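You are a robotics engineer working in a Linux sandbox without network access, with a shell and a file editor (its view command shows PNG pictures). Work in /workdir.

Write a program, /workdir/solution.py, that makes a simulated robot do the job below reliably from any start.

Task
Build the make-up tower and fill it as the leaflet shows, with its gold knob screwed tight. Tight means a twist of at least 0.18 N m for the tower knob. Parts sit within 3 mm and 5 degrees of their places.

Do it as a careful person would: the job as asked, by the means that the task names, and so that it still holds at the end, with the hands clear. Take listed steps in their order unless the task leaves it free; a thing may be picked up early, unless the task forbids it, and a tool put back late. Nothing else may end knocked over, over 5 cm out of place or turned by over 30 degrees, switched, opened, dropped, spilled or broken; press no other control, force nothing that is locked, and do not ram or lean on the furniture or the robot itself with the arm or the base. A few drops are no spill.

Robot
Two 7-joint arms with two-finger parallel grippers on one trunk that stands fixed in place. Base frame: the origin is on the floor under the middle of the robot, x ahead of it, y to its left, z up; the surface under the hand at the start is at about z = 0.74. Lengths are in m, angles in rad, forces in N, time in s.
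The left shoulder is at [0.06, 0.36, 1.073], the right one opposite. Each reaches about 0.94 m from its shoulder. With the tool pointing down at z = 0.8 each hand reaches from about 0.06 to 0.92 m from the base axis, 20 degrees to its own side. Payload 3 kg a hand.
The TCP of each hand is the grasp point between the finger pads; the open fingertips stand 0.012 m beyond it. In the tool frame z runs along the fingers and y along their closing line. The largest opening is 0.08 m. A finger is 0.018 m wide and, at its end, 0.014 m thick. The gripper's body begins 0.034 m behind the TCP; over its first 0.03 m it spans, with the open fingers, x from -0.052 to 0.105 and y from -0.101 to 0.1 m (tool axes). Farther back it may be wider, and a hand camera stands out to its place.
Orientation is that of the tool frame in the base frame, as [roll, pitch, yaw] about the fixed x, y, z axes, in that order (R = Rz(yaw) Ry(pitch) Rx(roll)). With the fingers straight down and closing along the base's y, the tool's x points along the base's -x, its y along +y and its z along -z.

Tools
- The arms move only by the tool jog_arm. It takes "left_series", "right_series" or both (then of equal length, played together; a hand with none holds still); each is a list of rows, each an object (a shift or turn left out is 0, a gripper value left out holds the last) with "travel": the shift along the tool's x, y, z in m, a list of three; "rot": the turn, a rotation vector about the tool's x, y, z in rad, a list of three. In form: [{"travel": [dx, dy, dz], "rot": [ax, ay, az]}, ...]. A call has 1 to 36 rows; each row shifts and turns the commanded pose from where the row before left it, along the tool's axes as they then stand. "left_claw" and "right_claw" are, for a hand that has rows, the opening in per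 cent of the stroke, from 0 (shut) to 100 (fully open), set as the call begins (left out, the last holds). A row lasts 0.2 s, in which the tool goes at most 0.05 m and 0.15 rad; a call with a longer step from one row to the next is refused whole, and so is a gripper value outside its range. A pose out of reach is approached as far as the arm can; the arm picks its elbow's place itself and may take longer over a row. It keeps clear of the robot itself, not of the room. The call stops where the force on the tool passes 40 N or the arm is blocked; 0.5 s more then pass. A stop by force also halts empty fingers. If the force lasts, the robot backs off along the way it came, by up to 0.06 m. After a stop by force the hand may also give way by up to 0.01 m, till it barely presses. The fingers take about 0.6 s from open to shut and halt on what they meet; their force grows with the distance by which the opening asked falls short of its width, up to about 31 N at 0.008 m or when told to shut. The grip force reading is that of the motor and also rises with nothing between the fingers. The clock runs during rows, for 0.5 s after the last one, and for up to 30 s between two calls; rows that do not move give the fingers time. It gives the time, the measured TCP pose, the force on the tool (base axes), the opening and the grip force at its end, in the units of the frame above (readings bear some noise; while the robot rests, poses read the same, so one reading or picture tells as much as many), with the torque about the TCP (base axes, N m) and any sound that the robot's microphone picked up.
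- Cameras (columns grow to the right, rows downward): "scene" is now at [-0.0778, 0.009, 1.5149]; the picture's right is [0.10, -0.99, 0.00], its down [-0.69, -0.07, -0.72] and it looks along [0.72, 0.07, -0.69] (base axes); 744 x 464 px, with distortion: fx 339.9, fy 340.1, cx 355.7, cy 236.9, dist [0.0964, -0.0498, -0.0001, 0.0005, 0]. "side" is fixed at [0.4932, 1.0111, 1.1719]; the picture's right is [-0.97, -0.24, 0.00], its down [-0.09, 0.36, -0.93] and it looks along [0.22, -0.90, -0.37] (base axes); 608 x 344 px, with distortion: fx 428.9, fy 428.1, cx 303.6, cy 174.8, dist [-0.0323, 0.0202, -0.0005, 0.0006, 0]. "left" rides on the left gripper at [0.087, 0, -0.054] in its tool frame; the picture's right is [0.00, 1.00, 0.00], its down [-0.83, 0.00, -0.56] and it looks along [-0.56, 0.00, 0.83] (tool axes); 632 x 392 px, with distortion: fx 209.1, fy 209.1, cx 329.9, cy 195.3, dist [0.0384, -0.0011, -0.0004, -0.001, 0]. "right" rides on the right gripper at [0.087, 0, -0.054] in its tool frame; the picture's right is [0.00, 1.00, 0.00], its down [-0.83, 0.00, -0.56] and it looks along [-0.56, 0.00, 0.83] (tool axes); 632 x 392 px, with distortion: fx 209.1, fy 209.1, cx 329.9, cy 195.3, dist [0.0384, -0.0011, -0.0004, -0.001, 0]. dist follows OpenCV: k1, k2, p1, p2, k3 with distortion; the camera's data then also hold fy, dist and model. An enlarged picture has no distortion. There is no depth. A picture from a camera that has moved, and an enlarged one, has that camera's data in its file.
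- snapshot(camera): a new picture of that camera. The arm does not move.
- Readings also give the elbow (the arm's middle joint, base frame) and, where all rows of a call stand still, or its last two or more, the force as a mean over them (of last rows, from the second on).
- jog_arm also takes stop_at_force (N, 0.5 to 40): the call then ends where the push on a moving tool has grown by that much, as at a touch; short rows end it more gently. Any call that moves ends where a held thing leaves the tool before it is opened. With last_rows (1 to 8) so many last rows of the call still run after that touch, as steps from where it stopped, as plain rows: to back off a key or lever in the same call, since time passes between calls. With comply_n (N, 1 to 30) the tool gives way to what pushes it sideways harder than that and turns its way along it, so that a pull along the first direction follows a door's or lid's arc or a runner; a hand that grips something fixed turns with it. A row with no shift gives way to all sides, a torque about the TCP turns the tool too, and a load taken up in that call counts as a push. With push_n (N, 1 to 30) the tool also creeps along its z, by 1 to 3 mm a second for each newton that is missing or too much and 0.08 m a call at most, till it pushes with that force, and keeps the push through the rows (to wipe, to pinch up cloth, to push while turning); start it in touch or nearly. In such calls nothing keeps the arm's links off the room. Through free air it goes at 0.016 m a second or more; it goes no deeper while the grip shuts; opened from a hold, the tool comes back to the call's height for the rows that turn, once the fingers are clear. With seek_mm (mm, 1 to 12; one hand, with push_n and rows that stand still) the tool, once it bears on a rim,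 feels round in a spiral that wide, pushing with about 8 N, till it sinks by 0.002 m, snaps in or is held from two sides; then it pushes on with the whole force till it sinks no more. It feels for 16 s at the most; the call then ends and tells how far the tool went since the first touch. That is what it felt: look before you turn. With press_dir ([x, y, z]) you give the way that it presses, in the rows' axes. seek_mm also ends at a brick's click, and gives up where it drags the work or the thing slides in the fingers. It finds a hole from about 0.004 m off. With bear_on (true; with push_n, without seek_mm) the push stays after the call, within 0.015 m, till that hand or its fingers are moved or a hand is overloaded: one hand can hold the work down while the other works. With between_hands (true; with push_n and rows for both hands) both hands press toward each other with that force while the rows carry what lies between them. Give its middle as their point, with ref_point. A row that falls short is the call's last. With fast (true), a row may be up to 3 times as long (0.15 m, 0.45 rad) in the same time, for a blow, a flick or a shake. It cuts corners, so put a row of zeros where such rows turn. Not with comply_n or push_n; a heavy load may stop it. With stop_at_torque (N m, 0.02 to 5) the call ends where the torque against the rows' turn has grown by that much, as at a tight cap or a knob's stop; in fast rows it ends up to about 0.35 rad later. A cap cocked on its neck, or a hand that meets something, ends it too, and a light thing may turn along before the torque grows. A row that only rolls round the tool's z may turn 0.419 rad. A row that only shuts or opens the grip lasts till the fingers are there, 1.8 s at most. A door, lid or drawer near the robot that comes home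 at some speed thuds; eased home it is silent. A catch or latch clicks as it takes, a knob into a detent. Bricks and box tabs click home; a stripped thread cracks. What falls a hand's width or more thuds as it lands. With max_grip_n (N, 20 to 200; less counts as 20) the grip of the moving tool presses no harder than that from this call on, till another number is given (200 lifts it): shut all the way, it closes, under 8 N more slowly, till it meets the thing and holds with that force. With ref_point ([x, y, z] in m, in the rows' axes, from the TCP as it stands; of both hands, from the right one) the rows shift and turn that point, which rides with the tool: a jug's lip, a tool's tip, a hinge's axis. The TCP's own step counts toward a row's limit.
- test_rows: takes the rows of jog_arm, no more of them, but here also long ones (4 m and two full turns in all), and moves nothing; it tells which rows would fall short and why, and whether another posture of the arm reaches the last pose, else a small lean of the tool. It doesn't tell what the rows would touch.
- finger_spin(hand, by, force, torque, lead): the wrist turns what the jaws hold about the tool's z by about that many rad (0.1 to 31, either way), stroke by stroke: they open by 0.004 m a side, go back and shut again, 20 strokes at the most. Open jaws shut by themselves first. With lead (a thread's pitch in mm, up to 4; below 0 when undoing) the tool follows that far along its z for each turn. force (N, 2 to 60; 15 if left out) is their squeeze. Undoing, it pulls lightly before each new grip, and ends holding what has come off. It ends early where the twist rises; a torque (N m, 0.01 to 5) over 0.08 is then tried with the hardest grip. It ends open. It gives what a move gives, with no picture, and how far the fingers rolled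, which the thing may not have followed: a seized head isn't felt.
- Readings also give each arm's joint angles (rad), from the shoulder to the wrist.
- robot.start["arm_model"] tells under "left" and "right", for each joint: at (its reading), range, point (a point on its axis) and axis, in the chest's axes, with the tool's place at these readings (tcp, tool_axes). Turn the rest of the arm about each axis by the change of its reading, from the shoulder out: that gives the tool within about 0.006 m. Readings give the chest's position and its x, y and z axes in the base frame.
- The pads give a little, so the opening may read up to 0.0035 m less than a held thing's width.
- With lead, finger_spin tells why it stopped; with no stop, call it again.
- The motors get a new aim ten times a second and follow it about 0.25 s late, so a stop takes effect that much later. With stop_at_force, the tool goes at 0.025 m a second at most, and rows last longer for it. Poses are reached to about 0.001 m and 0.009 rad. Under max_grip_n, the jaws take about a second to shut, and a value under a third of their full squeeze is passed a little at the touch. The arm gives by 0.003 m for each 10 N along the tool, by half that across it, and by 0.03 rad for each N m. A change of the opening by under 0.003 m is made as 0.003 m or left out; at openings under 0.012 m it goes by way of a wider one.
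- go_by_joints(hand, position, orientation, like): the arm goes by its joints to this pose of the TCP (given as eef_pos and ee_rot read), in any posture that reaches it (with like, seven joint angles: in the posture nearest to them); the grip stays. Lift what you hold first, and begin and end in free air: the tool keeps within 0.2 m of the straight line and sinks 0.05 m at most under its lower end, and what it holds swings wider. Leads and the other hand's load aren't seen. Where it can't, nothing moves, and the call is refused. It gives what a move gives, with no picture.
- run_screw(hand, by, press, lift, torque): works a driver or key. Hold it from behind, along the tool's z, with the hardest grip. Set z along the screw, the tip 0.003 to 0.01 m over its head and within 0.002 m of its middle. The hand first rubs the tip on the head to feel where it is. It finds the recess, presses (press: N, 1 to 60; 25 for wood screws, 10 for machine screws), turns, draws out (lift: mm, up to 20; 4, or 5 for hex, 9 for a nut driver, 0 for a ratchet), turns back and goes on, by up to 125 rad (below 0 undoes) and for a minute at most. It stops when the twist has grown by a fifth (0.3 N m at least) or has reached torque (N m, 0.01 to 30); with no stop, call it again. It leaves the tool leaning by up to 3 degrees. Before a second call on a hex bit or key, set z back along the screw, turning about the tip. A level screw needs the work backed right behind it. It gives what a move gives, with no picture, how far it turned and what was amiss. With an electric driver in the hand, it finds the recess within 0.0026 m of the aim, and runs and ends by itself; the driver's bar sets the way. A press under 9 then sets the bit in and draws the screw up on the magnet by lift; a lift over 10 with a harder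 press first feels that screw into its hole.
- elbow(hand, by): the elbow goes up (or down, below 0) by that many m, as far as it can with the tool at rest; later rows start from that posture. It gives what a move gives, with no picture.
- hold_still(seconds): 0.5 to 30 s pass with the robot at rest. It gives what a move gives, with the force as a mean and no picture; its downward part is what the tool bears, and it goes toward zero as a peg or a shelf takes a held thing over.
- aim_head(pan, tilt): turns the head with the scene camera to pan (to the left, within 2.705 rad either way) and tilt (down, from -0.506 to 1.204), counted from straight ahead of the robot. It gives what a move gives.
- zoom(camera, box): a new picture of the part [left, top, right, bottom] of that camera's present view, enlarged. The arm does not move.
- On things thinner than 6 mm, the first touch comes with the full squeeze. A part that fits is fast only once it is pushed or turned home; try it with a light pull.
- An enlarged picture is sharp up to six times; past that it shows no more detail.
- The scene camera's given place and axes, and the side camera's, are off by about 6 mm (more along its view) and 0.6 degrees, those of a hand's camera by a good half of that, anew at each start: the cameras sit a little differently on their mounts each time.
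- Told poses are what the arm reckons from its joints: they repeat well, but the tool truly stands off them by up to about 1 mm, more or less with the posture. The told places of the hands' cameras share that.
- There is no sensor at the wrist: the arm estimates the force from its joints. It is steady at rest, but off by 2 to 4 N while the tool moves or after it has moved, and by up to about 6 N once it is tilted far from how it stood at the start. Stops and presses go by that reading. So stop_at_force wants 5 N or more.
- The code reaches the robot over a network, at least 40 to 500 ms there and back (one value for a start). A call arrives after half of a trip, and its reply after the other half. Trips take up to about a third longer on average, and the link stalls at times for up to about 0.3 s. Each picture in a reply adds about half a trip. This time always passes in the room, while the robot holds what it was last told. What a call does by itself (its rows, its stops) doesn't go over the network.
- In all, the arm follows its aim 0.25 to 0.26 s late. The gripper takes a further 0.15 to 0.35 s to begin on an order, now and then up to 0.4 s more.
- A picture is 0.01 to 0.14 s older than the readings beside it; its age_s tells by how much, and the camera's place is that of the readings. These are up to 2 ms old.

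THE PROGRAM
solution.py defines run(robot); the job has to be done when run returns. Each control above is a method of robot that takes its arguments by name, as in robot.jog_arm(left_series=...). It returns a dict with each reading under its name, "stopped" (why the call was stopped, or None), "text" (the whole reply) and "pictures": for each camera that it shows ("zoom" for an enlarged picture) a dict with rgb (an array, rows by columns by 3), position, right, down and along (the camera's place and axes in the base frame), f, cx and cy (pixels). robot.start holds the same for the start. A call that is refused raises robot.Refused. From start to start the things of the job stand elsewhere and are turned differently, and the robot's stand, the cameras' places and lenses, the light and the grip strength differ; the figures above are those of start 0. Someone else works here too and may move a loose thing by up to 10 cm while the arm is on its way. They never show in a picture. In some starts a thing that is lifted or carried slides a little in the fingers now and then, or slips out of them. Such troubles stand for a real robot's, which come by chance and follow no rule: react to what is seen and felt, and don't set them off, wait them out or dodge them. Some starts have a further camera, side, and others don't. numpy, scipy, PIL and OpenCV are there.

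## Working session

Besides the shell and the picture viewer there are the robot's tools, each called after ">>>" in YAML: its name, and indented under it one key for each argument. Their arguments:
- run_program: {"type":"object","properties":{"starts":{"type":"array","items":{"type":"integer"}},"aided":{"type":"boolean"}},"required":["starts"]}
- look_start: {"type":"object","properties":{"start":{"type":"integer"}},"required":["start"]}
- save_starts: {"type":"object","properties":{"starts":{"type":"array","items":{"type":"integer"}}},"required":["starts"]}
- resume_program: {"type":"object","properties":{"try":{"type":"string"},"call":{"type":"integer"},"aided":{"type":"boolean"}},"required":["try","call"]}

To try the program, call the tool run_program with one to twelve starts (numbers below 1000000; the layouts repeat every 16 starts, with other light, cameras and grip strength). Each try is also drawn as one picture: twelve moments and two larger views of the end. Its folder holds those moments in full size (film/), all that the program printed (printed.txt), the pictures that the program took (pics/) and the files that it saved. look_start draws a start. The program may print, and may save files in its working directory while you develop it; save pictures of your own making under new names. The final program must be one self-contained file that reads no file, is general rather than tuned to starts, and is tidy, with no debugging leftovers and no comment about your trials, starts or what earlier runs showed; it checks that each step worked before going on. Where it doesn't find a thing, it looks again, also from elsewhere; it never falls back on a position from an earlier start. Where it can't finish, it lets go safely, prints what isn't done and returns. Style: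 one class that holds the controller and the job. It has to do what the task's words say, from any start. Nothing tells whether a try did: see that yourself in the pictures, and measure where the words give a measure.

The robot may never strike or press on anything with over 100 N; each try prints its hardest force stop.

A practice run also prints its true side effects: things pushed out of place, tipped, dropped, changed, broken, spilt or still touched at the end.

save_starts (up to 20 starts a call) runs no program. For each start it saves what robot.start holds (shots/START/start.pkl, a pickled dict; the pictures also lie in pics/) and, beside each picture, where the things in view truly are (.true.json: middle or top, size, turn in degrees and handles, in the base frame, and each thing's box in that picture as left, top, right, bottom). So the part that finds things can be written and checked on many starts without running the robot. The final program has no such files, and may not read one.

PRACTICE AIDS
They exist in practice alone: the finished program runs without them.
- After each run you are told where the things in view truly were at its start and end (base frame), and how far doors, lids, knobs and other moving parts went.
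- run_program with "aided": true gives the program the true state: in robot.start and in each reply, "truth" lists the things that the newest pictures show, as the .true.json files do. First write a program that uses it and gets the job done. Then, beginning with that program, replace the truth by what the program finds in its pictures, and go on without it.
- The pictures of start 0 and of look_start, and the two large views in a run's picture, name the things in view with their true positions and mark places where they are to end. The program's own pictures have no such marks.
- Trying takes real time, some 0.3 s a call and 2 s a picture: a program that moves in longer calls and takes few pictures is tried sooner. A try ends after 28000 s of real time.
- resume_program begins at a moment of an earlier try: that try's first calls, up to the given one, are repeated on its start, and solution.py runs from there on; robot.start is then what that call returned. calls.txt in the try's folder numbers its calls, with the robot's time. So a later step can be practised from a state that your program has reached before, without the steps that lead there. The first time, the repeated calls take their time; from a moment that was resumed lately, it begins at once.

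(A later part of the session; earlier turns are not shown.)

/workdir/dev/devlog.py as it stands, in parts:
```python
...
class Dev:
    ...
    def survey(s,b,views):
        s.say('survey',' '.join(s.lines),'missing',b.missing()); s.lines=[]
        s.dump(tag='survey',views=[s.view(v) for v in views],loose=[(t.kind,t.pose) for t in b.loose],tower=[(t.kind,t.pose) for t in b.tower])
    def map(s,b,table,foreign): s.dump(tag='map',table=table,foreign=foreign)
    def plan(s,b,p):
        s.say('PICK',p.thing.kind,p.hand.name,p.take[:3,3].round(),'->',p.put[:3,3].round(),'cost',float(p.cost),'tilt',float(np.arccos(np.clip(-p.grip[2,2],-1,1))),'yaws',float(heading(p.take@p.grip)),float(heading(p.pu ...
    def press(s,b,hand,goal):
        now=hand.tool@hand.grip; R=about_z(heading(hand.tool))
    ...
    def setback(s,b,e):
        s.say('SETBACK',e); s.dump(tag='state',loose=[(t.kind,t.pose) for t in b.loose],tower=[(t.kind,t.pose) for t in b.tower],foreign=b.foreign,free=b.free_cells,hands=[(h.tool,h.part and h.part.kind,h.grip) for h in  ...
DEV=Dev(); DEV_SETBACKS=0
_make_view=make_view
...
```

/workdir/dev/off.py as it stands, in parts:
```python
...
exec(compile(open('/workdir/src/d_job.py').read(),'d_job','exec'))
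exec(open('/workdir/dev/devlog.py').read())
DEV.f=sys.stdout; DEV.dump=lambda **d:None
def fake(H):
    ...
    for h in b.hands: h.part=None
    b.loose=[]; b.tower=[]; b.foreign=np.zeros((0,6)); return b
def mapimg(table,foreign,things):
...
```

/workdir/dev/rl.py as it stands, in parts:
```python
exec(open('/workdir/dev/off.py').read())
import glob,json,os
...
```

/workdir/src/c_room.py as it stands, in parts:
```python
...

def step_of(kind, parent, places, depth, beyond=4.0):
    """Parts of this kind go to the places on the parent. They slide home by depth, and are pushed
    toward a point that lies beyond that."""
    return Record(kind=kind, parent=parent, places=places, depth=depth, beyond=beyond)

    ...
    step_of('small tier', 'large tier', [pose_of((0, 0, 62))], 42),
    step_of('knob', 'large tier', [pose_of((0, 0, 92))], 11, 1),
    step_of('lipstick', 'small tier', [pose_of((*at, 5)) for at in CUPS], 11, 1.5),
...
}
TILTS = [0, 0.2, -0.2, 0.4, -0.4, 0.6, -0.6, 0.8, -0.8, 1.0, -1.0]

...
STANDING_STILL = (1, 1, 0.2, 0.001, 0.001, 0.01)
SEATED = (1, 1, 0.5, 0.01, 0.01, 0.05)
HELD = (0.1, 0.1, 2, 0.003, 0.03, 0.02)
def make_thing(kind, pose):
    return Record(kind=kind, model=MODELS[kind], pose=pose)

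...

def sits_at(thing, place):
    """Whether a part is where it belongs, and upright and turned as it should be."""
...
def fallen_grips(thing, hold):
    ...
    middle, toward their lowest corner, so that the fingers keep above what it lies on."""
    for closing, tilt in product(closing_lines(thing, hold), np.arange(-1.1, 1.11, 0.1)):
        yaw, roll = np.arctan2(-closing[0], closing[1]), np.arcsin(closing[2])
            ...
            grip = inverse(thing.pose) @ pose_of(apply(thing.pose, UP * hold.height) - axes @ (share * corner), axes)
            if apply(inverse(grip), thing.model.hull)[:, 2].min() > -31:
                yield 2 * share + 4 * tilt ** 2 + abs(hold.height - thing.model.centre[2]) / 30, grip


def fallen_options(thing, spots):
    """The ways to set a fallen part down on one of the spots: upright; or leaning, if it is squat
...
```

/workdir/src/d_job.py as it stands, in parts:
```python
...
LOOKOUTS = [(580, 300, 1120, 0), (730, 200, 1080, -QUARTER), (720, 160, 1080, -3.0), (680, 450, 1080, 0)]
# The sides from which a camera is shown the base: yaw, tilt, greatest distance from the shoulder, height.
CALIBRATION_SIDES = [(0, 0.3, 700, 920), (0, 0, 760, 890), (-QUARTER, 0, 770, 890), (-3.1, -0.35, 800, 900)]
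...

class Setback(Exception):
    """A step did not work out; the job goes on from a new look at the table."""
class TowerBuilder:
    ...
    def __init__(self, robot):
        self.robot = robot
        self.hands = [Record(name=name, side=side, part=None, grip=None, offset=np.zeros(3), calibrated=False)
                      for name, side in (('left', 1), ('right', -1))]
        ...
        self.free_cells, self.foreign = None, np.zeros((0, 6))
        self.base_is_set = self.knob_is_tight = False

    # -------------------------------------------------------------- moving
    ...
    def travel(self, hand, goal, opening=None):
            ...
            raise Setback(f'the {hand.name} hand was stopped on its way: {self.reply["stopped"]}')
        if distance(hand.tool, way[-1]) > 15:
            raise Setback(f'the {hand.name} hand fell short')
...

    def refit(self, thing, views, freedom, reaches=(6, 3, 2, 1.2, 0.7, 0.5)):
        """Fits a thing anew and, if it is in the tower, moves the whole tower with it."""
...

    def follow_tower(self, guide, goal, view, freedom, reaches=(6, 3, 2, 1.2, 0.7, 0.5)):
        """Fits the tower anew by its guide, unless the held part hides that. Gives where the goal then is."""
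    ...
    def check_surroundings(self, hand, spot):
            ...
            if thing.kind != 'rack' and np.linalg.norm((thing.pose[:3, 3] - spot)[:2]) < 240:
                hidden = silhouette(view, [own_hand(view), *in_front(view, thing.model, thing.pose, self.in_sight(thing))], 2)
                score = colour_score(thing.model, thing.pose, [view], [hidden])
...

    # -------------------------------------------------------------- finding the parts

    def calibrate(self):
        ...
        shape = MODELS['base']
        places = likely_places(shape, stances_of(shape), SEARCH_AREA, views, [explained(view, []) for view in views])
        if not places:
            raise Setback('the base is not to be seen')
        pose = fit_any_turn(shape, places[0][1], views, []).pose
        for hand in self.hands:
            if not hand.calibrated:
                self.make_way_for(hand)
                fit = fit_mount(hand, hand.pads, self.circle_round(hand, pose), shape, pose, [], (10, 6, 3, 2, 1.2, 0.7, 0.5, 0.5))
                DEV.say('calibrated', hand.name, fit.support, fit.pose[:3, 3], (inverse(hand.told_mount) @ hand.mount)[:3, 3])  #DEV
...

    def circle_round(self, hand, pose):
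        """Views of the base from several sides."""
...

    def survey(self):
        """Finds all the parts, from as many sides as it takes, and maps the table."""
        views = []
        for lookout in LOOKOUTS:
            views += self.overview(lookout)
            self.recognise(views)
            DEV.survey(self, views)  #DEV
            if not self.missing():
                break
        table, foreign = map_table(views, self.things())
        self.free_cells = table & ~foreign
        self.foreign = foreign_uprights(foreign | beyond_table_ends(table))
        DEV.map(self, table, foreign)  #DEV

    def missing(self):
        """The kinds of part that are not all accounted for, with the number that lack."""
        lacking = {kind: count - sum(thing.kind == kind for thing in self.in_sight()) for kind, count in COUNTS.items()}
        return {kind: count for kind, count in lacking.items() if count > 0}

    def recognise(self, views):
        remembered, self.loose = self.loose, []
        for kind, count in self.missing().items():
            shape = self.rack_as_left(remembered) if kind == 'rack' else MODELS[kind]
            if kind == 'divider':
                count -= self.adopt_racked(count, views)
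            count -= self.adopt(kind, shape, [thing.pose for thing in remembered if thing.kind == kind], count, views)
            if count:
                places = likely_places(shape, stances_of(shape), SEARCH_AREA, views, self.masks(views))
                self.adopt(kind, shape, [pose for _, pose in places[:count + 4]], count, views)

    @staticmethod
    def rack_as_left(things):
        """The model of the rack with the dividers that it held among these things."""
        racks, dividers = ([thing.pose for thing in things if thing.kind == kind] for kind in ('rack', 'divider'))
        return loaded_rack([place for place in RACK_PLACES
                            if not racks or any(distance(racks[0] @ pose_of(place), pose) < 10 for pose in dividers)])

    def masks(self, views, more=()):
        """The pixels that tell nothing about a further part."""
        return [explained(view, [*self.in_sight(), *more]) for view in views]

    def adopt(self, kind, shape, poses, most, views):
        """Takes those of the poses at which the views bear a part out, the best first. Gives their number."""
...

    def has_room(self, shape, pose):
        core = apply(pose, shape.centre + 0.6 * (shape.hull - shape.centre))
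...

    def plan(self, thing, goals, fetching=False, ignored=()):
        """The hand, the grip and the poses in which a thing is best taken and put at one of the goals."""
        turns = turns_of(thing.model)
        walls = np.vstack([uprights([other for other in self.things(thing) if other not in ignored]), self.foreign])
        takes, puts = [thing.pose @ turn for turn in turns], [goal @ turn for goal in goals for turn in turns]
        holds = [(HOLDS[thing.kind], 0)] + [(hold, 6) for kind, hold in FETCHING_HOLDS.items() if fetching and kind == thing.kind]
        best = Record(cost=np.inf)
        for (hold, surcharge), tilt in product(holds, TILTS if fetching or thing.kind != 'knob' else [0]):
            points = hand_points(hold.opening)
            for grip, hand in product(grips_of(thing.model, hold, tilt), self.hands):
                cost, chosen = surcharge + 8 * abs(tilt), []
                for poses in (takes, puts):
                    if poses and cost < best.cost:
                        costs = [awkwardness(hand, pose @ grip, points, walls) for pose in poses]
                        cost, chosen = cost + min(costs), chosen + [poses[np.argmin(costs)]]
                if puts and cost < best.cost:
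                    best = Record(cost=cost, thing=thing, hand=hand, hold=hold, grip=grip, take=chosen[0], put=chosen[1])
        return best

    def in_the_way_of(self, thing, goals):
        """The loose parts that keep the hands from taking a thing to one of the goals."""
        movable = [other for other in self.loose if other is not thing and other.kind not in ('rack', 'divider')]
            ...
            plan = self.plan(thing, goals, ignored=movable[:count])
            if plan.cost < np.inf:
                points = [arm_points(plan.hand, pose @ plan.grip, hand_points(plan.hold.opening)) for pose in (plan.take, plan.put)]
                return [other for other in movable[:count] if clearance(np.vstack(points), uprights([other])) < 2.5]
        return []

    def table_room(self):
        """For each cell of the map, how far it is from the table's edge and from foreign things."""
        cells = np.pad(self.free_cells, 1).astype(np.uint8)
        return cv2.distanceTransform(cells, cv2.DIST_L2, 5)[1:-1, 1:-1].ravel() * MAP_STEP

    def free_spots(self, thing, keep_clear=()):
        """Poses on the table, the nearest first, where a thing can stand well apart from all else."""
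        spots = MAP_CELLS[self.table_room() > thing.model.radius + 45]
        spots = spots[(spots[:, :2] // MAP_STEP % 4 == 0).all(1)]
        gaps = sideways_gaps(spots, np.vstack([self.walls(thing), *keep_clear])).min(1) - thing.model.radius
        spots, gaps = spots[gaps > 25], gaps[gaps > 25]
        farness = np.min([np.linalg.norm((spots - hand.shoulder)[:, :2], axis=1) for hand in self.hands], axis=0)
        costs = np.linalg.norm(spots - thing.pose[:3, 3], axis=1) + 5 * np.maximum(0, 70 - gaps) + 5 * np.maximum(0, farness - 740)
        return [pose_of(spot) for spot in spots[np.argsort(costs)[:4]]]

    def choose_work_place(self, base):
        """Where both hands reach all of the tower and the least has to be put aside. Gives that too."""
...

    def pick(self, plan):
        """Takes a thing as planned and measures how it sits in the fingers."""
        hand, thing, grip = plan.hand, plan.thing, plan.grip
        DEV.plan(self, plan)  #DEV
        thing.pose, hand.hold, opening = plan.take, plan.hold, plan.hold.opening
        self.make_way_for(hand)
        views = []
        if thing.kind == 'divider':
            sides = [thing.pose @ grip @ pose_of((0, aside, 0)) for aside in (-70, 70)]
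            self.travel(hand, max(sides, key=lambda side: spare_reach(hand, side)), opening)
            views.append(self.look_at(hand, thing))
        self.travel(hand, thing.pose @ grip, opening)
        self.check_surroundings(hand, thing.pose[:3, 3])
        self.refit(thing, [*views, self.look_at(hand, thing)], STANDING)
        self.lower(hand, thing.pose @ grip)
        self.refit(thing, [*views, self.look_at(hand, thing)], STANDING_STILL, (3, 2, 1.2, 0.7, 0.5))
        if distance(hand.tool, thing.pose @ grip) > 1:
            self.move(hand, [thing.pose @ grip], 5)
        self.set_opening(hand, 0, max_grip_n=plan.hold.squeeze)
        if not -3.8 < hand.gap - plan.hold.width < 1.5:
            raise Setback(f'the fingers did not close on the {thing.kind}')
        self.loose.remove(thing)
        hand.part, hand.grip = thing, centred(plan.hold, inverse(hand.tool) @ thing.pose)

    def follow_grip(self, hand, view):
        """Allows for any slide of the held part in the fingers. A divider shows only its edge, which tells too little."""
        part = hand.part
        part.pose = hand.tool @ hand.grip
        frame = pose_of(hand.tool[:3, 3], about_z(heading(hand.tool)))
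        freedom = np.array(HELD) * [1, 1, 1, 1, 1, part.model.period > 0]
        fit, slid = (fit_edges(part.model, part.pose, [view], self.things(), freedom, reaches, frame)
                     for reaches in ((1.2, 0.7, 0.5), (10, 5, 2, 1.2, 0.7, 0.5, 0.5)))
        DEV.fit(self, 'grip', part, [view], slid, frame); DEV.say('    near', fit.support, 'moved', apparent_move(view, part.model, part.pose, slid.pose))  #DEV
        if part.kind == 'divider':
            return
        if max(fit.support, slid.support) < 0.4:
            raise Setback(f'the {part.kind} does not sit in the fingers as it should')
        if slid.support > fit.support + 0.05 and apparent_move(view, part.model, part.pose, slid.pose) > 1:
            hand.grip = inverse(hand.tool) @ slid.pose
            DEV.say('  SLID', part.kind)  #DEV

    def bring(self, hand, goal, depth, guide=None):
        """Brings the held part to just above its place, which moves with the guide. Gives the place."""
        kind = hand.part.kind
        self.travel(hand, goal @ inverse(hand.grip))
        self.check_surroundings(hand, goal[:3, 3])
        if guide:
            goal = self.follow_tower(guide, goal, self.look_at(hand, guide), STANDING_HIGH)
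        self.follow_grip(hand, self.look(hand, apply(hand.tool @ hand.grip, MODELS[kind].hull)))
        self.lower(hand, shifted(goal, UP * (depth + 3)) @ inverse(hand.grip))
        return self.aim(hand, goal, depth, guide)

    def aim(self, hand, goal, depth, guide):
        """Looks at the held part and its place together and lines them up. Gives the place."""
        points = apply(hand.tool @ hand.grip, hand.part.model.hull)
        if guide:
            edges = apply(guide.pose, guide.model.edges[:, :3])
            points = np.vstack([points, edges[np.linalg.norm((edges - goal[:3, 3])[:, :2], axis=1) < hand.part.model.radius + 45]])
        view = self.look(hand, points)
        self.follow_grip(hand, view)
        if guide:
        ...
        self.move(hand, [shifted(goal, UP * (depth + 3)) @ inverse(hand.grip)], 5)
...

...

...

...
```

```bash
cd /workdir && cat > /tmp/p.py <<'E'
exec(open('/workdir/dev/sub.py').read())
sub(C,'''def step_of(kind, parent, places, depth, beyond=4.0):
    """Parts of this kind go to the places on the parent. They slide home by depth, and are pushed
    toward a point that lies beyond that."""
    return Record(kind=kind, parent=parent, places=places, depth=depth, beyond=beyond)''','''def step_of(kind, parent, places, depth, beyond=4.0, proud=2.0):
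    """Parts of this kind go to the places on the parent and slide home by depth. They are pushed toward
    a point beyond that, and may then stand proud of their place by so much."""
    return Record(kind=kind, parent=parent, places=places, depth=depth, beyond=beyond, proud=proud)''')
sub(C,"[pose_of((0, 0, 92))], 11, 1),","[pose_of((0, 0, 92))], 11, 1, 13),")
sub(C,'''    for closing, tilt in product(closing_lines(thing, hold), np.arange(-1.1, 1.11, 0.1)):''','''    outside = np.vstack([thing.model.hull, thing.model.skin[:, :3]])
    for closing, tilt in product(closing_lines(thing, hold), np.arange(-1.1, 1.11, 0.1)):''')
sub(C,'''            if apply(inverse(grip), thing.model.hull)[:, 2].min() > -31:
''','''            x, y, z = apply(inverse(grip), outside).T
            if z.min() > -31 and np.abs(y[(np.abs(x) < 10) & (z < 13)]).max(initial=0) < hold.width / 2 + 1:
''')
sub(C,"SEATED = (","TWISTED = (3, 3, 0.5, 0.003, 0.003, 0.05)\nSEATED = (")
# ---------------- job
cut(D,'# The sides from which','class Setback','''# The sides from which a camera is shown a thing: yaw, tilt, greatest distance from the shoulder, height over it.
SIDES = [(0, 0.3, 700, 180), (0, 0, 760, 150), (-QUARTER, 0, 770, 150), (-3.1, -0.35, 800, 160)]

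KNOB_PITCH = 1.25
KNOB_TORQUE = 0.3
MOST_SETBACKS_IN_A_ROW = 10


''')
sub(D,'''        self.base_is_set = self.knob_is_tight = False
''','''        self.tried_takes = []
        self.tiers_are_square = False
''')
sub(D,'''        if distance(hand.tool, way[-1]) > 15:''','''        if distance(hand.tool, way[-1]) > 15 or angle_between(hand.tool, way[-1]) > 0.1:''')
cut(D,'    def refit(self','    def follow_tower','''    def move_thing(self, thing, pose):
        """Gives a thing a new pose, along with all that it carries in the tower."""
        motion, moved = pose @ inverse(thing.pose), [thing]
        for part in self.tower:
            if part.parent in moved:
                moved.append(part)
        for part in moved:
            part.pose = motion @ part.pose

    def refit(self, thing, views, freedom, reaches=(6, 3, 2, 1.2, 0.7, 0.5), turns=(0,)):
        """Fits a thing anew, beginning at each of these turns about its axis."""
        freedom = np.array(freedom) * [1, 1, 1, 1, 1, shows_turn(thing)]
        fit = max((fit_edges(thing.model, thing.pose @ pose_of(rotation=about_z(turn)), views, self.in_sight(thing), freedom, reaches)
                   for turn in turns), key=lambda fit: fit.support)
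        DEV.fit(self, 'refit', thing, views, fit)  #DEV
        if fit.support < 0.3 or fit.count < 15:
            raise Setback(f'the {thing.kind} is not where it was')
        self.move_thing(thing, fit.pose)

''')
sub(C,'def sits_at(','''def shows_turn(thing):
    """Whether a turn about the vertical changes how a thing looks."""
    return thing.model.period > 0 or np.sin(lean(thing.pose)) > 0.3


def sits_at(''')
sub(C,"return Record(kind=kind, model=MODELS[kind], pose=pose)","return Record(kind=kind, model=MODELS[kind], pose=pose, parent=None)")
cut(D,"                hidden = silhouette(view, [own_hand","    # -------------------------------------------------------------- finding the parts",'''                score = self.colour_match(thing, [view])
                DEV.around(thing, score)  #DEV
                if score < -0.15 and fit_edges(thing.model, thing.pose, [view], self.in_sight(thing), STANDING_STILL, (2, 1.2)).support < 0.55:
                    raise Setback(f'a {thing.kind} has been moved')

    def colour_match(self, thing, views):
        """From 1, where the views show a thing's colours at its pose, over 0, where it is hidden, down to -1."""
        hidden = [silhouette(view, [own_hand(view), *in_front(view, thing.model, thing.pose, self.in_sight(thing))], 2) for view in views]
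        return colour_score(thing.model, thing.pose, views, hidden)

    def circle_round(self, hand, points):
        """Views of these points from several sides."""
        self.make_way_for(hand)
        x, y, _ = points.mean(0) - hand.shoulder
        bearing, views = np.arctan2(y, x), []
        for yaw, tilt, farthest, height in SIDES:
            spot = hand.shoulder[:2] + polar(min(np.hypot(x, y), farthest), bearing)
            self.travel(hand, pose_of((*spot, max(points[:, 2].min(), TABLE_Z) + height), tool_axes(bearing + hand.side * yaw, tilt)))
            views.append(self.look(hand, points))
        return views

    def free_hand_near(self, spot):
        return min(self.hands, key=lambda hand: (hand.part is not None, np.linalg.norm(spot - hand.shoulder)))

''')
sub(D,'''        places = likely_places(shape, stances_of(shape), SEARCH_AREA, views, [explained(view, []) for view in views])
''','''        places = likely_places(shape, stances_of(shape), SEARCH_AREA, views, self.masks(views), 1)
''')
sub(D,"pose = fit_any_turn(shape, places[0][1], views, []).pose","pose = fit_any_turn(shape, places[0], views, []).pose")
sub(D,'''                self.make_way_for(hand)
                fit = fit_mount(hand, hand.pads, self.circle_round(hand, pose), shape, pose, [], (10, 6, 3, 2, 1.2, 0.7, 0.5, 0.5))''','''                views = self.circle_round(hand, apply(pose, shape.hull))
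                fit = fit_mount(hand, hand.pads, views, shape, pose, [], (10, 6, 3, 2, 1.2, 0.7, 0.5, 0.5))''')
cut(D,'    def circle_round(self, hand, pose):','    @staticmethod','''    def survey(self):
        """Finds all the parts, from as many sides as it takes, and maps the table."""
        views = []
        for lookout in LOOKOUTS:
            views += self.overview(lookout)
            remembered, self.loose = self.loose, []
            if self.tower:
                self.find_tower(views)
            self.find_standing(views, remembered)
            DEV.survey(self, views)  #DEV
            if not any(self.missing(kind) for kind in HOLDS):
                break
        for kind in HOLDS:
            if self.missing(kind):
                self.find_fallen(kind, views)
        table, foreign = map_table(views, self.things())
        self.free_cells = table & ~foreign
        self.foreign = foreign_uprights(foreign | beyond_table_ends(table))
        DEV.map(self, table, foreign)  #DEV

    def missing(self, kind):
        """How many parts of a kind are not accounted for."""
        return COUNTS[kind] - sum(thing.kind == kind for thing in self.in_sight())

    def find_tower(self, views):
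        """Follows the tower if it has been moved."""
        base = self.tower[0]
        shape = assembly([(part.model, inverse(base.pose) @ part.pose) for part in self.tower])
        masks = [explained(view, []) for view in views]
        fit = known = fit_edges(shape, base.pose, views, [], STANDING_STILL, (1.2,))
        if known.support < 0.65:
            places = likely_places(shape, [pose_of(UP * TABLE_Z, base.pose[:3, :3])], SEARCH_AREA, views, masks, 1)
            fit = max((fit_any_turn(shape, pose, views, []) for pose in [base.pose, *places]), key=lambda fit: fit.support)
        DEV.lines.append(f'tower {known.support:.2f} {fit.support:.2f} {distance(fit.pose, base.pose):.1f}')  #DEV
        if fit.support > known.support + 0.1:
            self.move_thing(base, fit.pose)

    def find_standing(self, views, remembered):
        """Finds the parts that stand on the table or in the rack."""
        for kind in COUNTS:
            shape = self.rack_as_left(remembered) if kind == 'rack' else MODELS[kind]
            if kind == 'divider':
                self.adopt_racked(views)
            if self.missing(kind):
                places = likely_places(shape, stances_of(shape), SEARCH_AREA, views, self.masks(views), self.missing(kind) + 3)
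                self.adopt(kind, shape, places + [thing.pose for thing in remembered if thing.kind == kind and not has_fallen(thing)], views)

    def find_fallen(self, kind, views):
        """Looks closely at the spots, on the table or on other things, where the views show a kind's paints."""
        shape, walls = MODELS[kind], uprights(self.things())
        cells = MAP_CELLS[np.min([np.linalg.norm((MAP_CELLS - hand.shoulder)[:, :2], axis=1) for hand in self.hands], axis=0) < 920]
        tops = np.full(len(cells), TABLE_Z)
        for wall in walls:
            tops = np.maximum(tops, wall[5] * (sideways_gaps(cells, wall[None])[:, 0] < 25))
        points = np.vstack([cells[tops + shape.height / 2 + 12 > TABLE_Z + z] + UP * z for z in np.arange(3, 250, 7.0)])
        for spot in likely_spots(shape, points, views, self.masks(views), self.missing(kind) + 3):
            if self.missing(kind):
                reach = np.hypot(shape.radius, shape.height / 2) + 20
                self.foreign = np.vstack([self.foreign, [*spot[:2], *spot[:2], reach, spot[2] + shape.height]])
                close = self.circle_round(self.free_hand_near(spot), spot + lattice(*[(-reach, reach)] * 3) * [1, 1, 0.5])
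                fit = fit_any_attitude(shape, spot, close, self.masks(close), self.in_sight())
                DEV.fallen(self, kind, spot, close, fit)  #DEV
                if is_convincing(fit):
                    self.loose.append(make_thing(kind, fit.pose))

''')
cut(D,'    def adopt(self','    def has_room','''    def adopt(self, kind, shape, poses, views):
        """Takes those of the poses at which the views bear a missing part out, the best first."""
        fits = [fit_any_turn(shape, pose, views, self.in_sight()) for pose in poses if self.has_room(shape, pose)]
        while fits and self.missing(kind):
            masks = self.masks(views)
            for fit in fits:
                fit.colour = colour_score(shape, fit.pose, views, masks)
            DEV.adopt(kind, fits, list(filter(is_convincing, fits)), self.missing(kind) == 1)  #DEV
            fits = sorted(filter(is_convincing, fits), key=lambda fit: fit.colour + fit.support)
            if fits:
                self.loose.append(make_thing(kind, fits.pop().pose))
            fits = [fit for fit in fits if self.has_room(shape, fit.pose)]

    def adopt_racked(self, views):
        """Takes the dividers that the views show in the rack."""
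        dividers = [make_thing('divider', rack.pose @ pose_of(place)) for rack in self.loose if rack.kind == 'rack' for place in RACK_PLACES]
        scores = [colour_score(divider.model, divider.pose, views, self.masks(views, dividers[:i] + dividers[i + 1:]))
                  for i, divider in enumerate(dividers)]
        DEV.lines.append('div' + str(np.round(scores, 2)))  #DEV
        self.loose += [dividers[i] for i in np.argsort(scores)[::-1][:self.missing('divider')] if scores[i] > 0.08]

''')
cut(D,'    def plan(self','    def in_the_way_of','''    def plan(self, thing, goals, fetching=False, ignored=()):
        """The hand, the grip and the poses in which a thing is best taken and put at one of the goals."""
        walls = np.vstack([uprights([other for other in self.things(thing) if other not in ignored]), self.foreign])
        options = fallen_options(thing, goals) if has_fallen(thing) else standing_options(thing, goals, fetching)
        best = Record(cost=np.inf)
        for option, hand in product(options, self.hands):
            cost, chosen = option.cost, []
            for poses in (option.takes, option.puts):
                if poses and cost < best.cost:
                    tools = [pose @ option.grip for pose in poses]
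                    costs = [awkwardness(hand, tool, option.hold.points, walls) + self.distaste(hand, tool) for tool in tools]
                    cost, chosen = cost + min(costs), chosen + [poses[np.argmin(costs)]]
            if option.puts and cost < best.cost:
                best = Record(cost=cost, thing=thing, hand=hand, hold=option.hold, grip=option.grip, take=chosen[0], put=chosen[1])
        return best

    def distaste(self, hand, tool):
        """A cost for each time that a pose like this has been tried in vain."""
        return sum(3 for other, tried in self.tried_takes if other is hand and distance(tool, tried) < 20 and angle_between(tool, tried) < 0.3)

''')
sub(D,"hand_points(plan.hold.opening)) for pose","plan.hold.points) for pose")
cut(D,'    def free_spots(self','    def choose_work_place','''    def free_spots(self, thing, keep_clear=()):
        """Poses on the table, the nearest first, where a thing can stand well apart from all else."""
        margin = 120 if has_fallen(thing) and thing.model.radius < 40 else 70
        spots = MAP_CELLS[self.table_room() > thing.model.radius + margin - 25]
        gaps = sideways_gaps(spots, np.vstack([self.walls(thing), *keep_clear])).min(1) - thing.model.radius
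        spots, gaps = spots[gaps > 25], gaps[gaps > 25]
        farness = np.min([np.linalg.norm((spots - hand.shoulder)[:, :2], axis=1) for hand in self.hands], axis=0)
        costs = np.linalg.norm(spots - thing.pose[:3, 3], axis=1) + 5 * np.maximum(0, margin - gaps) + 5 * np.maximum(0, farness - 740)
        return [pose_of(spots[i]) for i in best_apart(spots, -costs, 40, 4)]

''')
cut(D,'    def pick(self','    def follow_grip','''    def pick(self, plan):
        """Takes a thing as planned and measures how it sits in the fingers."""
        hand, thing, grip = plan.hand, plan.thing, plan.grip
        DEV.plan(self, plan)  #DEV
        thing.pose, hand.hold, opening = plan.take, plan.hold, plan.hold.opening
        self.tried_takes.append((hand, thing.pose @ grip))
        self.make_way_for(hand)
        views = []
        if thing.kind == 'divider' and plan.hold.flat == 'y':
            sides = [thing.pose @ grip @ pose_of((0, aside, 0)) for aside in (-70, 70)]
            self.travel(hand, max(sides, key=lambda side: spare_reach(hand, side)), opening)
            views.append(self.look_at(hand, thing))
        self.travel(hand, thing.pose @ grip, opening)
        self.check_surroundings(hand, thing.pose[:3, 3])
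        self.refit(thing, [*views, self.look_at(hand, thing)], STANDING)
        self.lower(hand, shifted(thing.pose @ grip, UP * 2 * has_fallen(thing)))
        self.refit(thing, [*views, self.look_at(hand, thing)], STANDING_STILL, (3, 2, 1.2, 0.7, 0.5))
        if has_fallen(thing):
            self.move(hand, [shifted(thing.pose @ grip, -UP * 1.5)], 2, stop_at_force=8)
        elif distance(hand.tool, thing.pose @ grip) > 1:
            self.move(hand, [thing.pose @ grip], 5)
        self.set_opening(hand, 0, max_grip_n=plan.hold.squeeze)
        if not -3.8 < hand.gap - plan.hold.width < 1.5:
            raise Setback(f'the fingers did not close on the {thing.kind}')
        self.loose.remove(thing)
        hand.part, hand.grip = thing, centred(plan.hold, inverse(hand.tool) @ thing.pose)

''')
cut(D,'    def follow_grip','    def press(','''    def follow_grip(self, hand, view):
        """Allows for any slide of the held part in the fingers, and tells whether the view bears its pose out.
        A divider that is held by its faces shows only its edge, which tells too little."""
        part = hand.part
        part.pose = hand.tool @ hand.grip
        frame = pose_of(hand.tool[:3, 3], about_z(heading(hand.tool)))
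        freedom = np.array(HELD) * [1, 1, 1, 1, 1, part.model.period > 0]
        fit, slid = (fit_edges(part.model, part.pose, [view], self.things(), freedom, reaches, frame)
                     for reaches in ((1.2, 0.7, 0.5), (10, 5, 2, 1.2, 0.7, 0.5, 0.5)))
        DEV.fit(self, 'grip', part, [view], slid, frame); DEV.say('    near', fit.support, 'moved', apparent_move(view, part.model, part.pose, slid.pose) if fit.count else 0)  #DEV
        if (part.kind == 'divider' and hand.hold.flat == 'y') or fit.count < 15:
            return True
        if slid.support > max(0.4, fit.support + 0.05) and apparent_move(view, part.model, part.pose, slid.pose) > 1:
            hand.grip = inverse(hand.tool) @ slid.pose
            DEV.say('  SLID', part.kind)  #DEV
        return max(fit.support, slid.support) > 0.4

    def bring(self, hand, goal, depth, guide=None):
        """Brings the held part to just above its place, which moves with the guide. Gives the place."""
        self.travel(hand, goal @ inverse(hand.grip))
        self.check_surroundings(hand, goal[:3, 3])
        if guide:
            goal = self.follow_tower(guide, goal, self.look_at(hand, guide), STANDING_HIGH)
        self.follow_grip(hand, self.look(hand, apply(hand.tool @ hand.grip, hand.part.model.hull)))
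        self.lower(hand, shifted(goal, UP * (depth + 3)) @ inverse(hand.grip))
        return self.aim(hand, goal, depth, guide)

    def aim(self, hand, goal, depth, guide):
        """Looks at the held part and its place together and lines them up. Gives the place."""
        points = apply(hand.tool @ hand.grip, hand.part.model.hull)
        if guide:
            edges = apply(guide.pose, guide.model.edges[:, :3])
            points = np.vstack([points, edges[np.linalg.norm((edges - goal[:3, 3])[:, :2], axis=1) < hand.part.model.radius + 45]])
        view = self.look(hand, points)
        if not self.follow_grip(hand, view) and guide:
            raise Setback(f'the {hand.part.kind} does not sit in the fingers as it should')
        if guide:
            goal = self.follow_tower(guide, goal, view, STANDING_STILL, (2, 1.2, 0.7, 0.5))
        self.move(hand, [shifted(goal, UP * (depth + 3)) @ inverse(hand.grip)], 5)
        return goal

''')
cut(D,'    def put_on_table','    # -------------------------------------------------------------- the leaflet','''    def put_on_table(self, hand, goal):
        self.bring(hand, goal, 2)
        self.press(hand, goal, 15)
        part = self.release(hand)
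        self.travel(hand, hand.aim)
        if lean(goal) > 0.5:
            raise Setback(f'the {part.kind} has yet to be stood up')
        part.pose = pose_of((*part.pose[:2, 3], TABLE_Z), about_z(heading(part.pose)))
        self.refit(part, [self.look_at(hand, part)], STANDING)

    def put_in_tower(self, hand, goal, step):
        """Pushes the held part home, lets go of it and checks how it sits."""
        guide = self.part(step.parent)
        if step.kind != 'knob' or distance(hand.part.pose, goal) > step.proud:
            goal = self.push_home(hand, self.bring(hand, goal, step.depth, guide), step, guide)
        if step.kind == 'knob':
            self.screw_tight(hand)
        part = self.release(hand)
        self.travel(hand, hand.aim)
        part.pose = goal
        self.refit(part, [self.look_at(hand, part)], SEATED, (2, 1.2, 0.7, 0.5))
        if step.kind != 'divider' and not sits_at(part, goal):
            raise Setback(f'the {step.kind} does not sit in its place')
        if 'tier' not in step.kind:
            part.pose = goal
        self.join(part, guide)

    def push_home(self, hand, goal, step, guide):
        for _ in range(3):
            if self.press(hand, goal, step.beyond) < step.proud:
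                return goal
            self.move(hand, [shifted(goal, UP * (step.depth + 3)) @ inverse(hand.grip)], 10)
            goal = self.aim(hand, goal, step.depth, guide)
        raise Setback(f'the {step.kind} does not go into its place')

    def join(self, part, parent):
        """Counts a loose part as a part of the tower."""
        self.loose.remove(part)
        self.tower.append(part)
        part.parent, self.tried_takes = parent, []

    def screw_tight(self, hand):
        """Screws the held knob down until it takes the torque."""
        for _ in range(5):
            self.note(self.robot.finger_spin(hand=hand.name, by=25, force=25, torque=KNOB_TORQUE, lead=KNOB_PITCH))
            hand.aim = hand.tool
            DEV.say('spin', hand.tool[:3, 3], hand.gap, self.reply['text'][self.reply['text'].find('fingers rolled'):].replace(chr(10),' | '))  #DEV
            if self.reply['stopped']:
                break
        if 'torque' not in (self.reply['stopped'] or ''):
            self.release(hand)
            raise Setback('the knob does not come tight')

    def measure_tower(self):
        """Fits the base and the tiers anew, from several sides. Gives the views."""
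        points = np.vstack([apply(part.pose, part.model.hull) for part in self.tower])
        views = self.circle_round(self.free_hand_near(points.mean(0)), points)
        for kind in ('base', 'large tier', 'small tier'):
            self.refit(self.part(kind), views, TWISTED, (2, 2, 1.2, 0.7, 0.5), np.linspace(-0.14, 0.14, 9))
        DEV.say('NOTE twists', np.degrees(self.twists()), 'base', self.part('base').pose[:3, 3], np.degrees(heading(self.part('base').pose)))  #DEV
        return views

    def twists(self):
        """How far each tier is turned against the base."""
        return np.array([wrap(heading(self.part(kind).pose) - heading(self.part('base').pose), QUARTER)
                         for kind in ('large tier', 'small tier')])

    def square_tiers(self):
        """Tightening the knob turns the tiers within the play of their pegs; this turns them back by the top post."""
        tier = self.part('small tier')
        for _ in range(3):
            self.measure_tower()
            if np.abs(self.twists()).max() < 0.035:
                break
            plan = self.plan(tier, [tier.pose])
            if plan.cost == np.inf:
                break
            hand = plan.hand
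            self.make_way_for(hand)
            self.travel(hand, plan.take @ plan.grip, plan.hold.opening)
            self.lower(hand, plan.take @ plan.grip)
            self.set_opening(hand, 0, max_grip_n=plan.hold.squeeze)
            turn_back = plan.take @ pose_of(rotation=about_z(-self.twists().mean())) @ inverse(plan.take)
            self.jog(hand, between(hand, hand.aim, turn_back @ hand.aim, [0.25, 0.5, 0.75, 1]))
            self.set_opening(hand, plan.hold.opening)
            self.move_thing(self.part('large tier'), turn_back @ self.part('large tier').pose)
        self.tiers_are_square = True

''')
sub(D,"part, points, walls = hand.part, hand_points(hand.hold.opening), self.walls()","part, points, walls = hand.part, hand.hold.points, self.walls()")
cut(D,'    def put_down(self','    def prepare','''    def put_down(self, hand):
        """Sets the held part down on a free spot, upright if the grip allows, from where it is taken anew."""
        part, walls = hand.part, self.walls()
        part.pose = hand.tool @ hand.grip
        grip = inverse(hand.grip)
        options = [option for option in settings_down(part, hand.hold, grip, self.free_spots(part))]
        costs = {id(goal): (option.cost + awkwardness(hand, goal @ grip, hand.hold.points, walls), goal) for option in options for goal in option.puts}
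        self.make_way_for(hand)
        self.put_on_table(hand, min(costs.values(), key=lambda entry: entry[0])[1])

''')
cut(D,'    def set_base(self','    def loose_of','''    def set_base(self):
        """Clears a work place and stands the base there."""
        base = self.loose_of('base')[0]
        place, in_the_way = self.choose_work_place(base)
        DEV.say('work place', place[:3, 3], [thing.kind for thing in in_the_way])  #DEV
        for thing in in_the_way:
            self.carry_to_table(self.prepare([thing], self.free_spots(thing, [uprights([make_thing('base', place)])]), fetching=True))
        self.carry_to_table(self.prepare([base], [place]))
        self.join(base, None)

''')
sub(D,'''        if plan.cost < np.inf:
            self.pick(plan)
            self.put_on_table(plan.hand, plan.put)
        return plan.cost < np.inf
''','''        if plan.cost < np.inf:
            self.carry_to_table(plan)
        return plan.cost < np.inf

    def carry_to_table(self, plan):
        self.pick(plan)
        self.put_on_table(plan.hand, plan.put)
''')
sub(D,"    def prepare(self, things, goals):","    def prepare(self, things, goals, fetching=False):")
sub(D,"plan = min((self.plan(thing, goals) for thing in things)","plan = min((self.plan(thing, goals, fetching) for thing in things)")
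cut(D,'    def add(self, step):','def run(robot)','''    def add(self, step):
        """Brings one more part of a step into the tower, or first stands up one that has fallen."""
        things, places = self.loose_of(step.kind), self.open_places(step)
        seated = [thing for thing, place in product(things, places) if step.kind != 'knob' and sits_at(thing, place)]
        fallen = [thing for thing in things if has_fallen(thing)]
        if seated:
            self.join(seated[0], self.part(step.parent))
        elif fallen:
            self.carry_to_table(self.prepare(fallen[:1], self.free_spots(fallen[0])))
        else:
            on_tower = [thing for thing in things if distance(thing.pose, self.tower[0].pose) < 200 and thing.pose[2, 3] > TABLE_Z + 10]
            plan = self.prepare(on_tower or things, places)
            self.pick(plan)
            self.put_in_tower(plan.hand, plan.put, step)

    def inspect(self):
        """Checks that the finished tower shows all its parts, and takes those that it does not for loose again."""
        views = self.measure_tower()
        DEV.say('NOTE inspect', ' '.join(f'{part.kind[:3]}{100 * self.colour_match(part, views):.0f}' for part in self.tower))  #DEV
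        for part in self.tower:
            if COUNTS[part.kind] > 1 and self.colour_match(part, views) < -0.3:
                self.tower.remove(part)
                raise Setback(f'a {part.kind} has left its place')

    def work(self):
        if not all(hand.calibrated for hand in self.hands):
            self.calibrate()
        self.survey()
        for hand in self.hands:
            if hand.part:
                self.put_down(hand)
        if not self.tower:
            self.set_base()
        for step in STEPS:
            while self.open_places(step):
                self.add(step)
            if step.kind == 'knob' and not self.tiers_are_square:
                self.square_tiers()
        self.inspect()

    def draw_back(self):
        """Opens the empty hands and lifts them clear of what they were about."""
        for hand in self.hands:
            if hand.hold and not hand.part:
                self.set_opening(hand, max(hand.hold.opening, min(hand.gap + 6, FULL_OPENING)))
                self.move(hand, [shifted(hand.aim, UP * np.clip(1040 - hand.aim[2, 3], 0, 100))], 25)
                hand.hold = None

    def attempt(self, action):
        """Tells whether an action went through; prints what kept it from that."""
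        try:
            action()
        except (Setback, self.robot.Refused) as setback:
            print(f'Setback: {setback}.')
            DEV.setback(self, setback)  #DEV
            return False
        return True

    def leave(self):
        """Sets down whatever is still held and parks the hands."""
        for hand in self.hands:
            if hand.part and not self.attempt(lambda: self.put_down(hand)) and hand.part:
                self.release(hand)
        self.attempt(self.draw_back)
        for hand in self.hands:
            self.attempt(lambda: self.go_to_station(hand, PARKED))

    def report(self):
        lacking = {kind: COUNTS[kind] - sum(part.kind == kind for part in self.tower) for kind in HOLDS}
        faults = [f'{count} x {kind} not in place' for kind, count in lacking.items() if count]
        if not faults and np.abs(self.twists()).max() > np.radians(5):
            faults.append('the tiers are turned against the base')
        print('Not done: ' + ', '.join(faults) + '.' if faults else 'The tower is built and filled, and its knob is tight.')

    def build(self):
        setbacks, most_parts = 0, 0
        while setbacks < MOST_SETBACKS_IN_A_ROW and not self.attempt(self.work):
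            self.attempt(self.draw_back)
            setbacks = 1 if len(self.tower) > most_parts else setbacks + 1
            most_parts = max(most_parts, len(self.tower))
        self.leave()
        self.report()


''')
sub(D,"part=None, grip=None, offset","part=None, hold=None, grip=None, offset")
# setting down
cut(C,'def fallen_options(',None,'''def settings_down(thing, hold, grip, spots):
    """The ways to set a part down on one of the spots with this grip, as a cost and the part's poses: upright;
    or leaning, if it is squat enough to settle; or else lying with its top toward the robot, to be stood up later."""
    leans = [(0, 0)] + [(side * 0.3, 3) for side in (-1, 1) if thing.kind in ('pot', 'knob')]
    if thing.model.radius < 40 and hold.flat != 'y':
        leans += [(side * (QUARTER + off), LYING_COST + 5 * abs(off)) for side in (-1, 1) for off in (0, -0.3, 0.3)]
    upright = np.arctan2(-grip[2, 0], -grip[2, 2])
    for tilt, cost in [(0, LYING_COST)] if hold.flat == 'z' else [(wrap(upright + angle), cost) for angle, cost in leans]:
        rotation = tool_axes(0, tilt) @ grip[:3, :3].T
        stance = pose_of((*-(rotation @ thing.model.centre)[:2], -(thing.model.hull @ rotation[2]).min()), rotation)
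        if abs(tilt) < 1.15 and apply(stance @ grip, hold.points)[:, 2].min() > 0:
            stances = [pose_of(rotation=about_z(turn)) @ stance for turn in np.arange(0, TURN, TURN / 16)]
            yield cost + 4 * tilt ** 2, [spot @ stance for spot in spots for stance in stances if cost < LYING_COST or stance[0, 2] < -0.7]


def fallen_options(thing, spots):
    """The ways to take a fallen part and set it down on one of the spots, the cheapest first."""
    options = [Record(cost=cost + extra, hold=hold, grip=grip, takes=[thing.pose], puts=puts)
               for hold in FALLEN_HOLDS[thing.kind] for cost, grip in fallen_grips(thing, hold)
               for extra, puts in settings_down(thing, hold, grip, spots)]
    return sorted(options, key=lambda option: option.cost)
''')
sub(C,"TILTS = [","LYING_COST = 25\nTILTS = [")
cut(D,'    def put_down(self','    def prepare','''    def put_down(self, hand):
        """Sets the held part down on a free spot, from where it is taken anew."""
        part, grip, walls = hand.part, inverse(hand.grip), self.walls()
        part.pose = hand.tool @ hand.grip
        ways = [Record(goal=goal, cost=cost + awkwardness(hand, goal @ grip, hand.hold.points, walls))
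                for cost, goals in settings_down(part, hand.hold, grip, self.free_spots(part)) for goal in goals]
        if all(way.cost == np.inf for way in ways):
            raise Setback(f'there is no room to set the {part.kind} down')
        self.make_way_for(hand)
        self.put_on_table(hand, min(ways, key=lambda way: way.cost).goal)

''')
sub('/workdir/dev/devlog.py',"'missing',b.missing())","'missing',{k:b.missing(k) for k in COUNTS if b.missing(k)})")
sub('/workdir/dev/devlog.py',"    def map(s,","""    def fallen(s,b,kind,spot,views,fit):
        s.say('NOTE fallen',kind,spot.round(),'->',fit.pose[:3,3].round(1),'axis',fit.pose[:3,2],'col',float(fit.colour),'sup',float(fit.support),fit.count)
        s.dump(tag='fallen',kind=kind,spot=spot,pose=fit.pose,views=[s.view(v) for v in views],others=[(t.kind,t.pose) for t in b.in_sight()])
    def map(s,""")
sub('/workdir/dev/devlog.py',"s.n+=1; return s.n>DEV_SETBACKS","s.n+=1\n        if s.n>DEV_SETBACKS: globals()['MOST_SETBACKS_IN_A_ROW']=0")
sub('/workdir/dev/devlog.py',"DEV_SETBACKS=0","DEV_SETBACKS=15")
sub('/workdir/dev/devlog.py',"'cost',float(p.cost),'tilt'","'h',p.hold.height,p.hold.flat,'leans',float(lean(p.take)),float(lean(p.put)),'tools',float(lean(p.take@p.grip@np.diag([1,-1,-1,1]))),float(lean(p.put@p.grip@np.diag([1,-1,-1,1]))),'cost',float(p.cost),'tilt'")
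sub('/workdir/dev/off.py',"b.loose=[];","b.tried_takes=[]; b.loose=[];")
E
python /tmp/p.py && python build.py && cat > dev/t12.py <<'E'
__name__='x'
exec(open('/workdir/dev/t10.py').read())
r,b=state('016_start7'); b.foreign=b.foreign[(b.foreign[:,0]>950)|(abs(b.foreign[:,1])>590)]
DEV.calls=0
def lying(kind,xy,yaw,ang=QUARTER):
    R=about_z(yaw)@rotation_of([ang,0,0]); m=MODELS[kind]; return make_thing(kind,pose_of((*xy,TABLE_Z-(m.hull@R[2]).min()),R))
b.loose=[]
for kind,ang in [('lipstick',QUARTER),('bottle',QUARTER),('pot',QUARTER),('knob',QUARTER),('column',QUARTER),('divider',QUARTER),('pot',np.pi),('knob',np.pi)]:
  for yaw in (-1.5,0.2,1.5)[:3 if ang<2 else 1]:
    t=lying(kind,(720,-200),yaw,ang); b.loose=[t]; t0=time.time(); p=b.plan(t,b.free_spots(t))
    print(kind,yaw,round(time.time()-t0,1),end=' ')
    if p.cost<np.inf: DEV.plan(b,p)
    else: print('none')
E
python dev/t12.py | cut -c1-200
```

```text
1917 lines
lipstick -1.5 0.5 Traceback (most recent call last):
  File "/workdir/dev/t12.py", line 12, in <module>
    if p.cost<np.inf: DEV.plan(b,p)
                      ~~~~~~~~^^^^^
  File "<string>", line 41, in plan
  File "<string>", line 16, in say
AttributeError: 'Dev' object has no attribute 't0'. Did you mean: 't'?
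```

```bash
cd /workdir && sed -i 's/DEV.f=sys.stdout;/DEV.f=sys.stdout; DEV.t0=time.time();/' dev/off.py && python dev/t12.py | cut -c1-200
```

```text
lipstick -1.5 0.5 [0 0 real 1] PICK lipstick right [ 720. -200.  750.] -> [ 698. -168.  740.] h 34 None leans 1.57 0.00 tools 0.90 0.67 cost 6.62 tilt 0.67 yaws -3.07 0.79
lipstick 0.2 0.4 [0 0 real 1] PICK lipstick right [ 720. -200.  750.] -> [ 698. -168.  740.] h 34 None leans 1.57 0.00 tools 0.90 0.67 cost 6.79 tilt 0.67 yaws -1.37 0.79
lipstick 1.5 0.4 [0 0 real 1] PICK lipstick right [ 720. -200.  750.] -> [ 723. -193.  750.] h 34 None leans 1.57 1.57 tools 0.00 0.00 cost 26.07 tilt 1.57 yaws -0.07 2.36
bottle -1.5 0.3 [0 0 real 2] PICK bottle right [ 720. -200.  753.] -> [ 721. -177.  753.] h 27 z leans 1.57 1.57 tools 0.00 0.00 cost 25.13 tilt 1.57 yaws 1.64 1.18
bottle 0.2 0.3 [0 0 real 2] PICK bottle right [ 720. -200.  753.] -> [ 775. -185.  753.] h 24 None leans 1.57 1.57 tools 0.00 0.00 cost 25.13 tilt 1.57 yaws 1.77 0.79
bottle 1.5 0.4 [0 0 real 2] PICK bottle right [ 720. -200.  753.] -> [ 715. -185.  753.] h 24 None leans 1.57 1.57 tools 0.00 0.00 cost 25.45 tilt 1.57 yaws -0.07 2.36
pot -1.5 0.6 [0 0 real 3] PICK pot right [ 720. -200.  761.] -> [ 698. -168.  740.] h 32 None leans 1.57 0.00 tools 0.90 0.67 cost 5.70 tilt 0.67 yaws -3.07 0.79
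pot 0.2 0.5 [0 0 real 3] PICK pot right [ 720. -200.  761.] -> [ 698. -168.  740.] h 32 None leans 1.57 0.00 tools 0.90 0.67 cost 5.86 tilt 0.67 yaws -1.37 0.79
pot 1.5 0.6 [0 0 real 4] PICK pot right [ 720. -200.  761.] -> [ 718. -195.  746.] h 20 None leans 1.57 0.30 tools 0.30 0.97 cost 8.07 tilt 1.27 yaws 3.07 1.57
knob -1.5 0.5 [0 0 real 4] PICK knob right [ 720. -200.  755.] -> [ 718. -199.  744.] h 15 None leans 1.57 0.30 tools 0.40 0.87 cost 6.93 tilt 1.17 yaws 0.07 1.57
knob 0.2 0.5 [0 0 real 5] PICK knob right [ 720. -200.  755.] -> [ 718. -199.  744.] h 15 None leans 1.57 0.30 tools 0.40 0.87 cost 6.91 tilt 1.17 yaws 1.77 1.57
knob 1.5 0.5 [0 0 real 5] PICK knob right [ 720. -200.  755.] -> [ 718. -199.  744.] h 15 None leans 1.57 0.30 tools 0.40 0.87 cost 8.67 tilt 1.17 yaws 3.07 1.57
column -1.5 0.3 [0 0 real 6] PICK column left [ 720. -200.  756.] -> [ 698. -168.  740.] h 58 None leans 1.57 0.00 tools 0.80 0.77 cost 5.96 tilt 0.77 yaws -3.07 -0.79
column 0.2 0.3 [0 0 real 6] PICK column right [ 720. -200.  756.] -> [ 698. -168.  740.] h 58 None leans 1.57 0.00 tools 0.80 0.77 cost 6.09 tilt 0.77 yaws -1.37 0.79
column 1.5 0.3 [0 0 real 6] PICK column right [ 720. -200.  756.] -> [ 727. -197.  756.] h 35 None leans 1.57 1.57 tools 0.00 0.00 cost 25.64 tilt 1.57 yaws -0.07 2.36
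divider -1.5 0.4 [0 0 real 7] PICK divider right [ 720. -200.  742.] -> [ 758. -202.  740.] h 32 x leans 1.57 0.00 tools 0.50 1.07 cost 7.86 tilt 1.07 yaws 0.07 1.96
divider 0.2 0.4 [0 0 real 7] PICK divider right [ 720. -200.  742.] -> [ 758. -202.  740.] h 32 x leans 1.57 0.00 tools 0.50 1.07 cost 7.85 tilt 1.07 yaws 1.77 1.96
divider 1.5 0.3 [0 0 real 8] PICK divider right [ 720. -200.  742.] -> [ 698. -198.  742.] h 20 x leans 1.57 1.57 tools 0.00 0.00 cost 27.23 tilt 1.57 yaws -0.07 2.36
pot -1.5 1.2 [0 0 real 9] PICK pot right [ 720. -200.  780.] -> [ 720. -177.  772.] h 20 None leans 3.14 1.87 tools 0.80 0.47 cost 30.60 tilt 2.34 yaws 1.57 2.75
knob -1.5 1.3 [0 0 real 10] PICK knob right [ 720. -200.  762.] -> [ 708. -172.  759.] h 5 None leans 3.14 1.87 tools 0.80 0.47 cost 30.67 tilt 2.34 yaws 1.57 2.75
```

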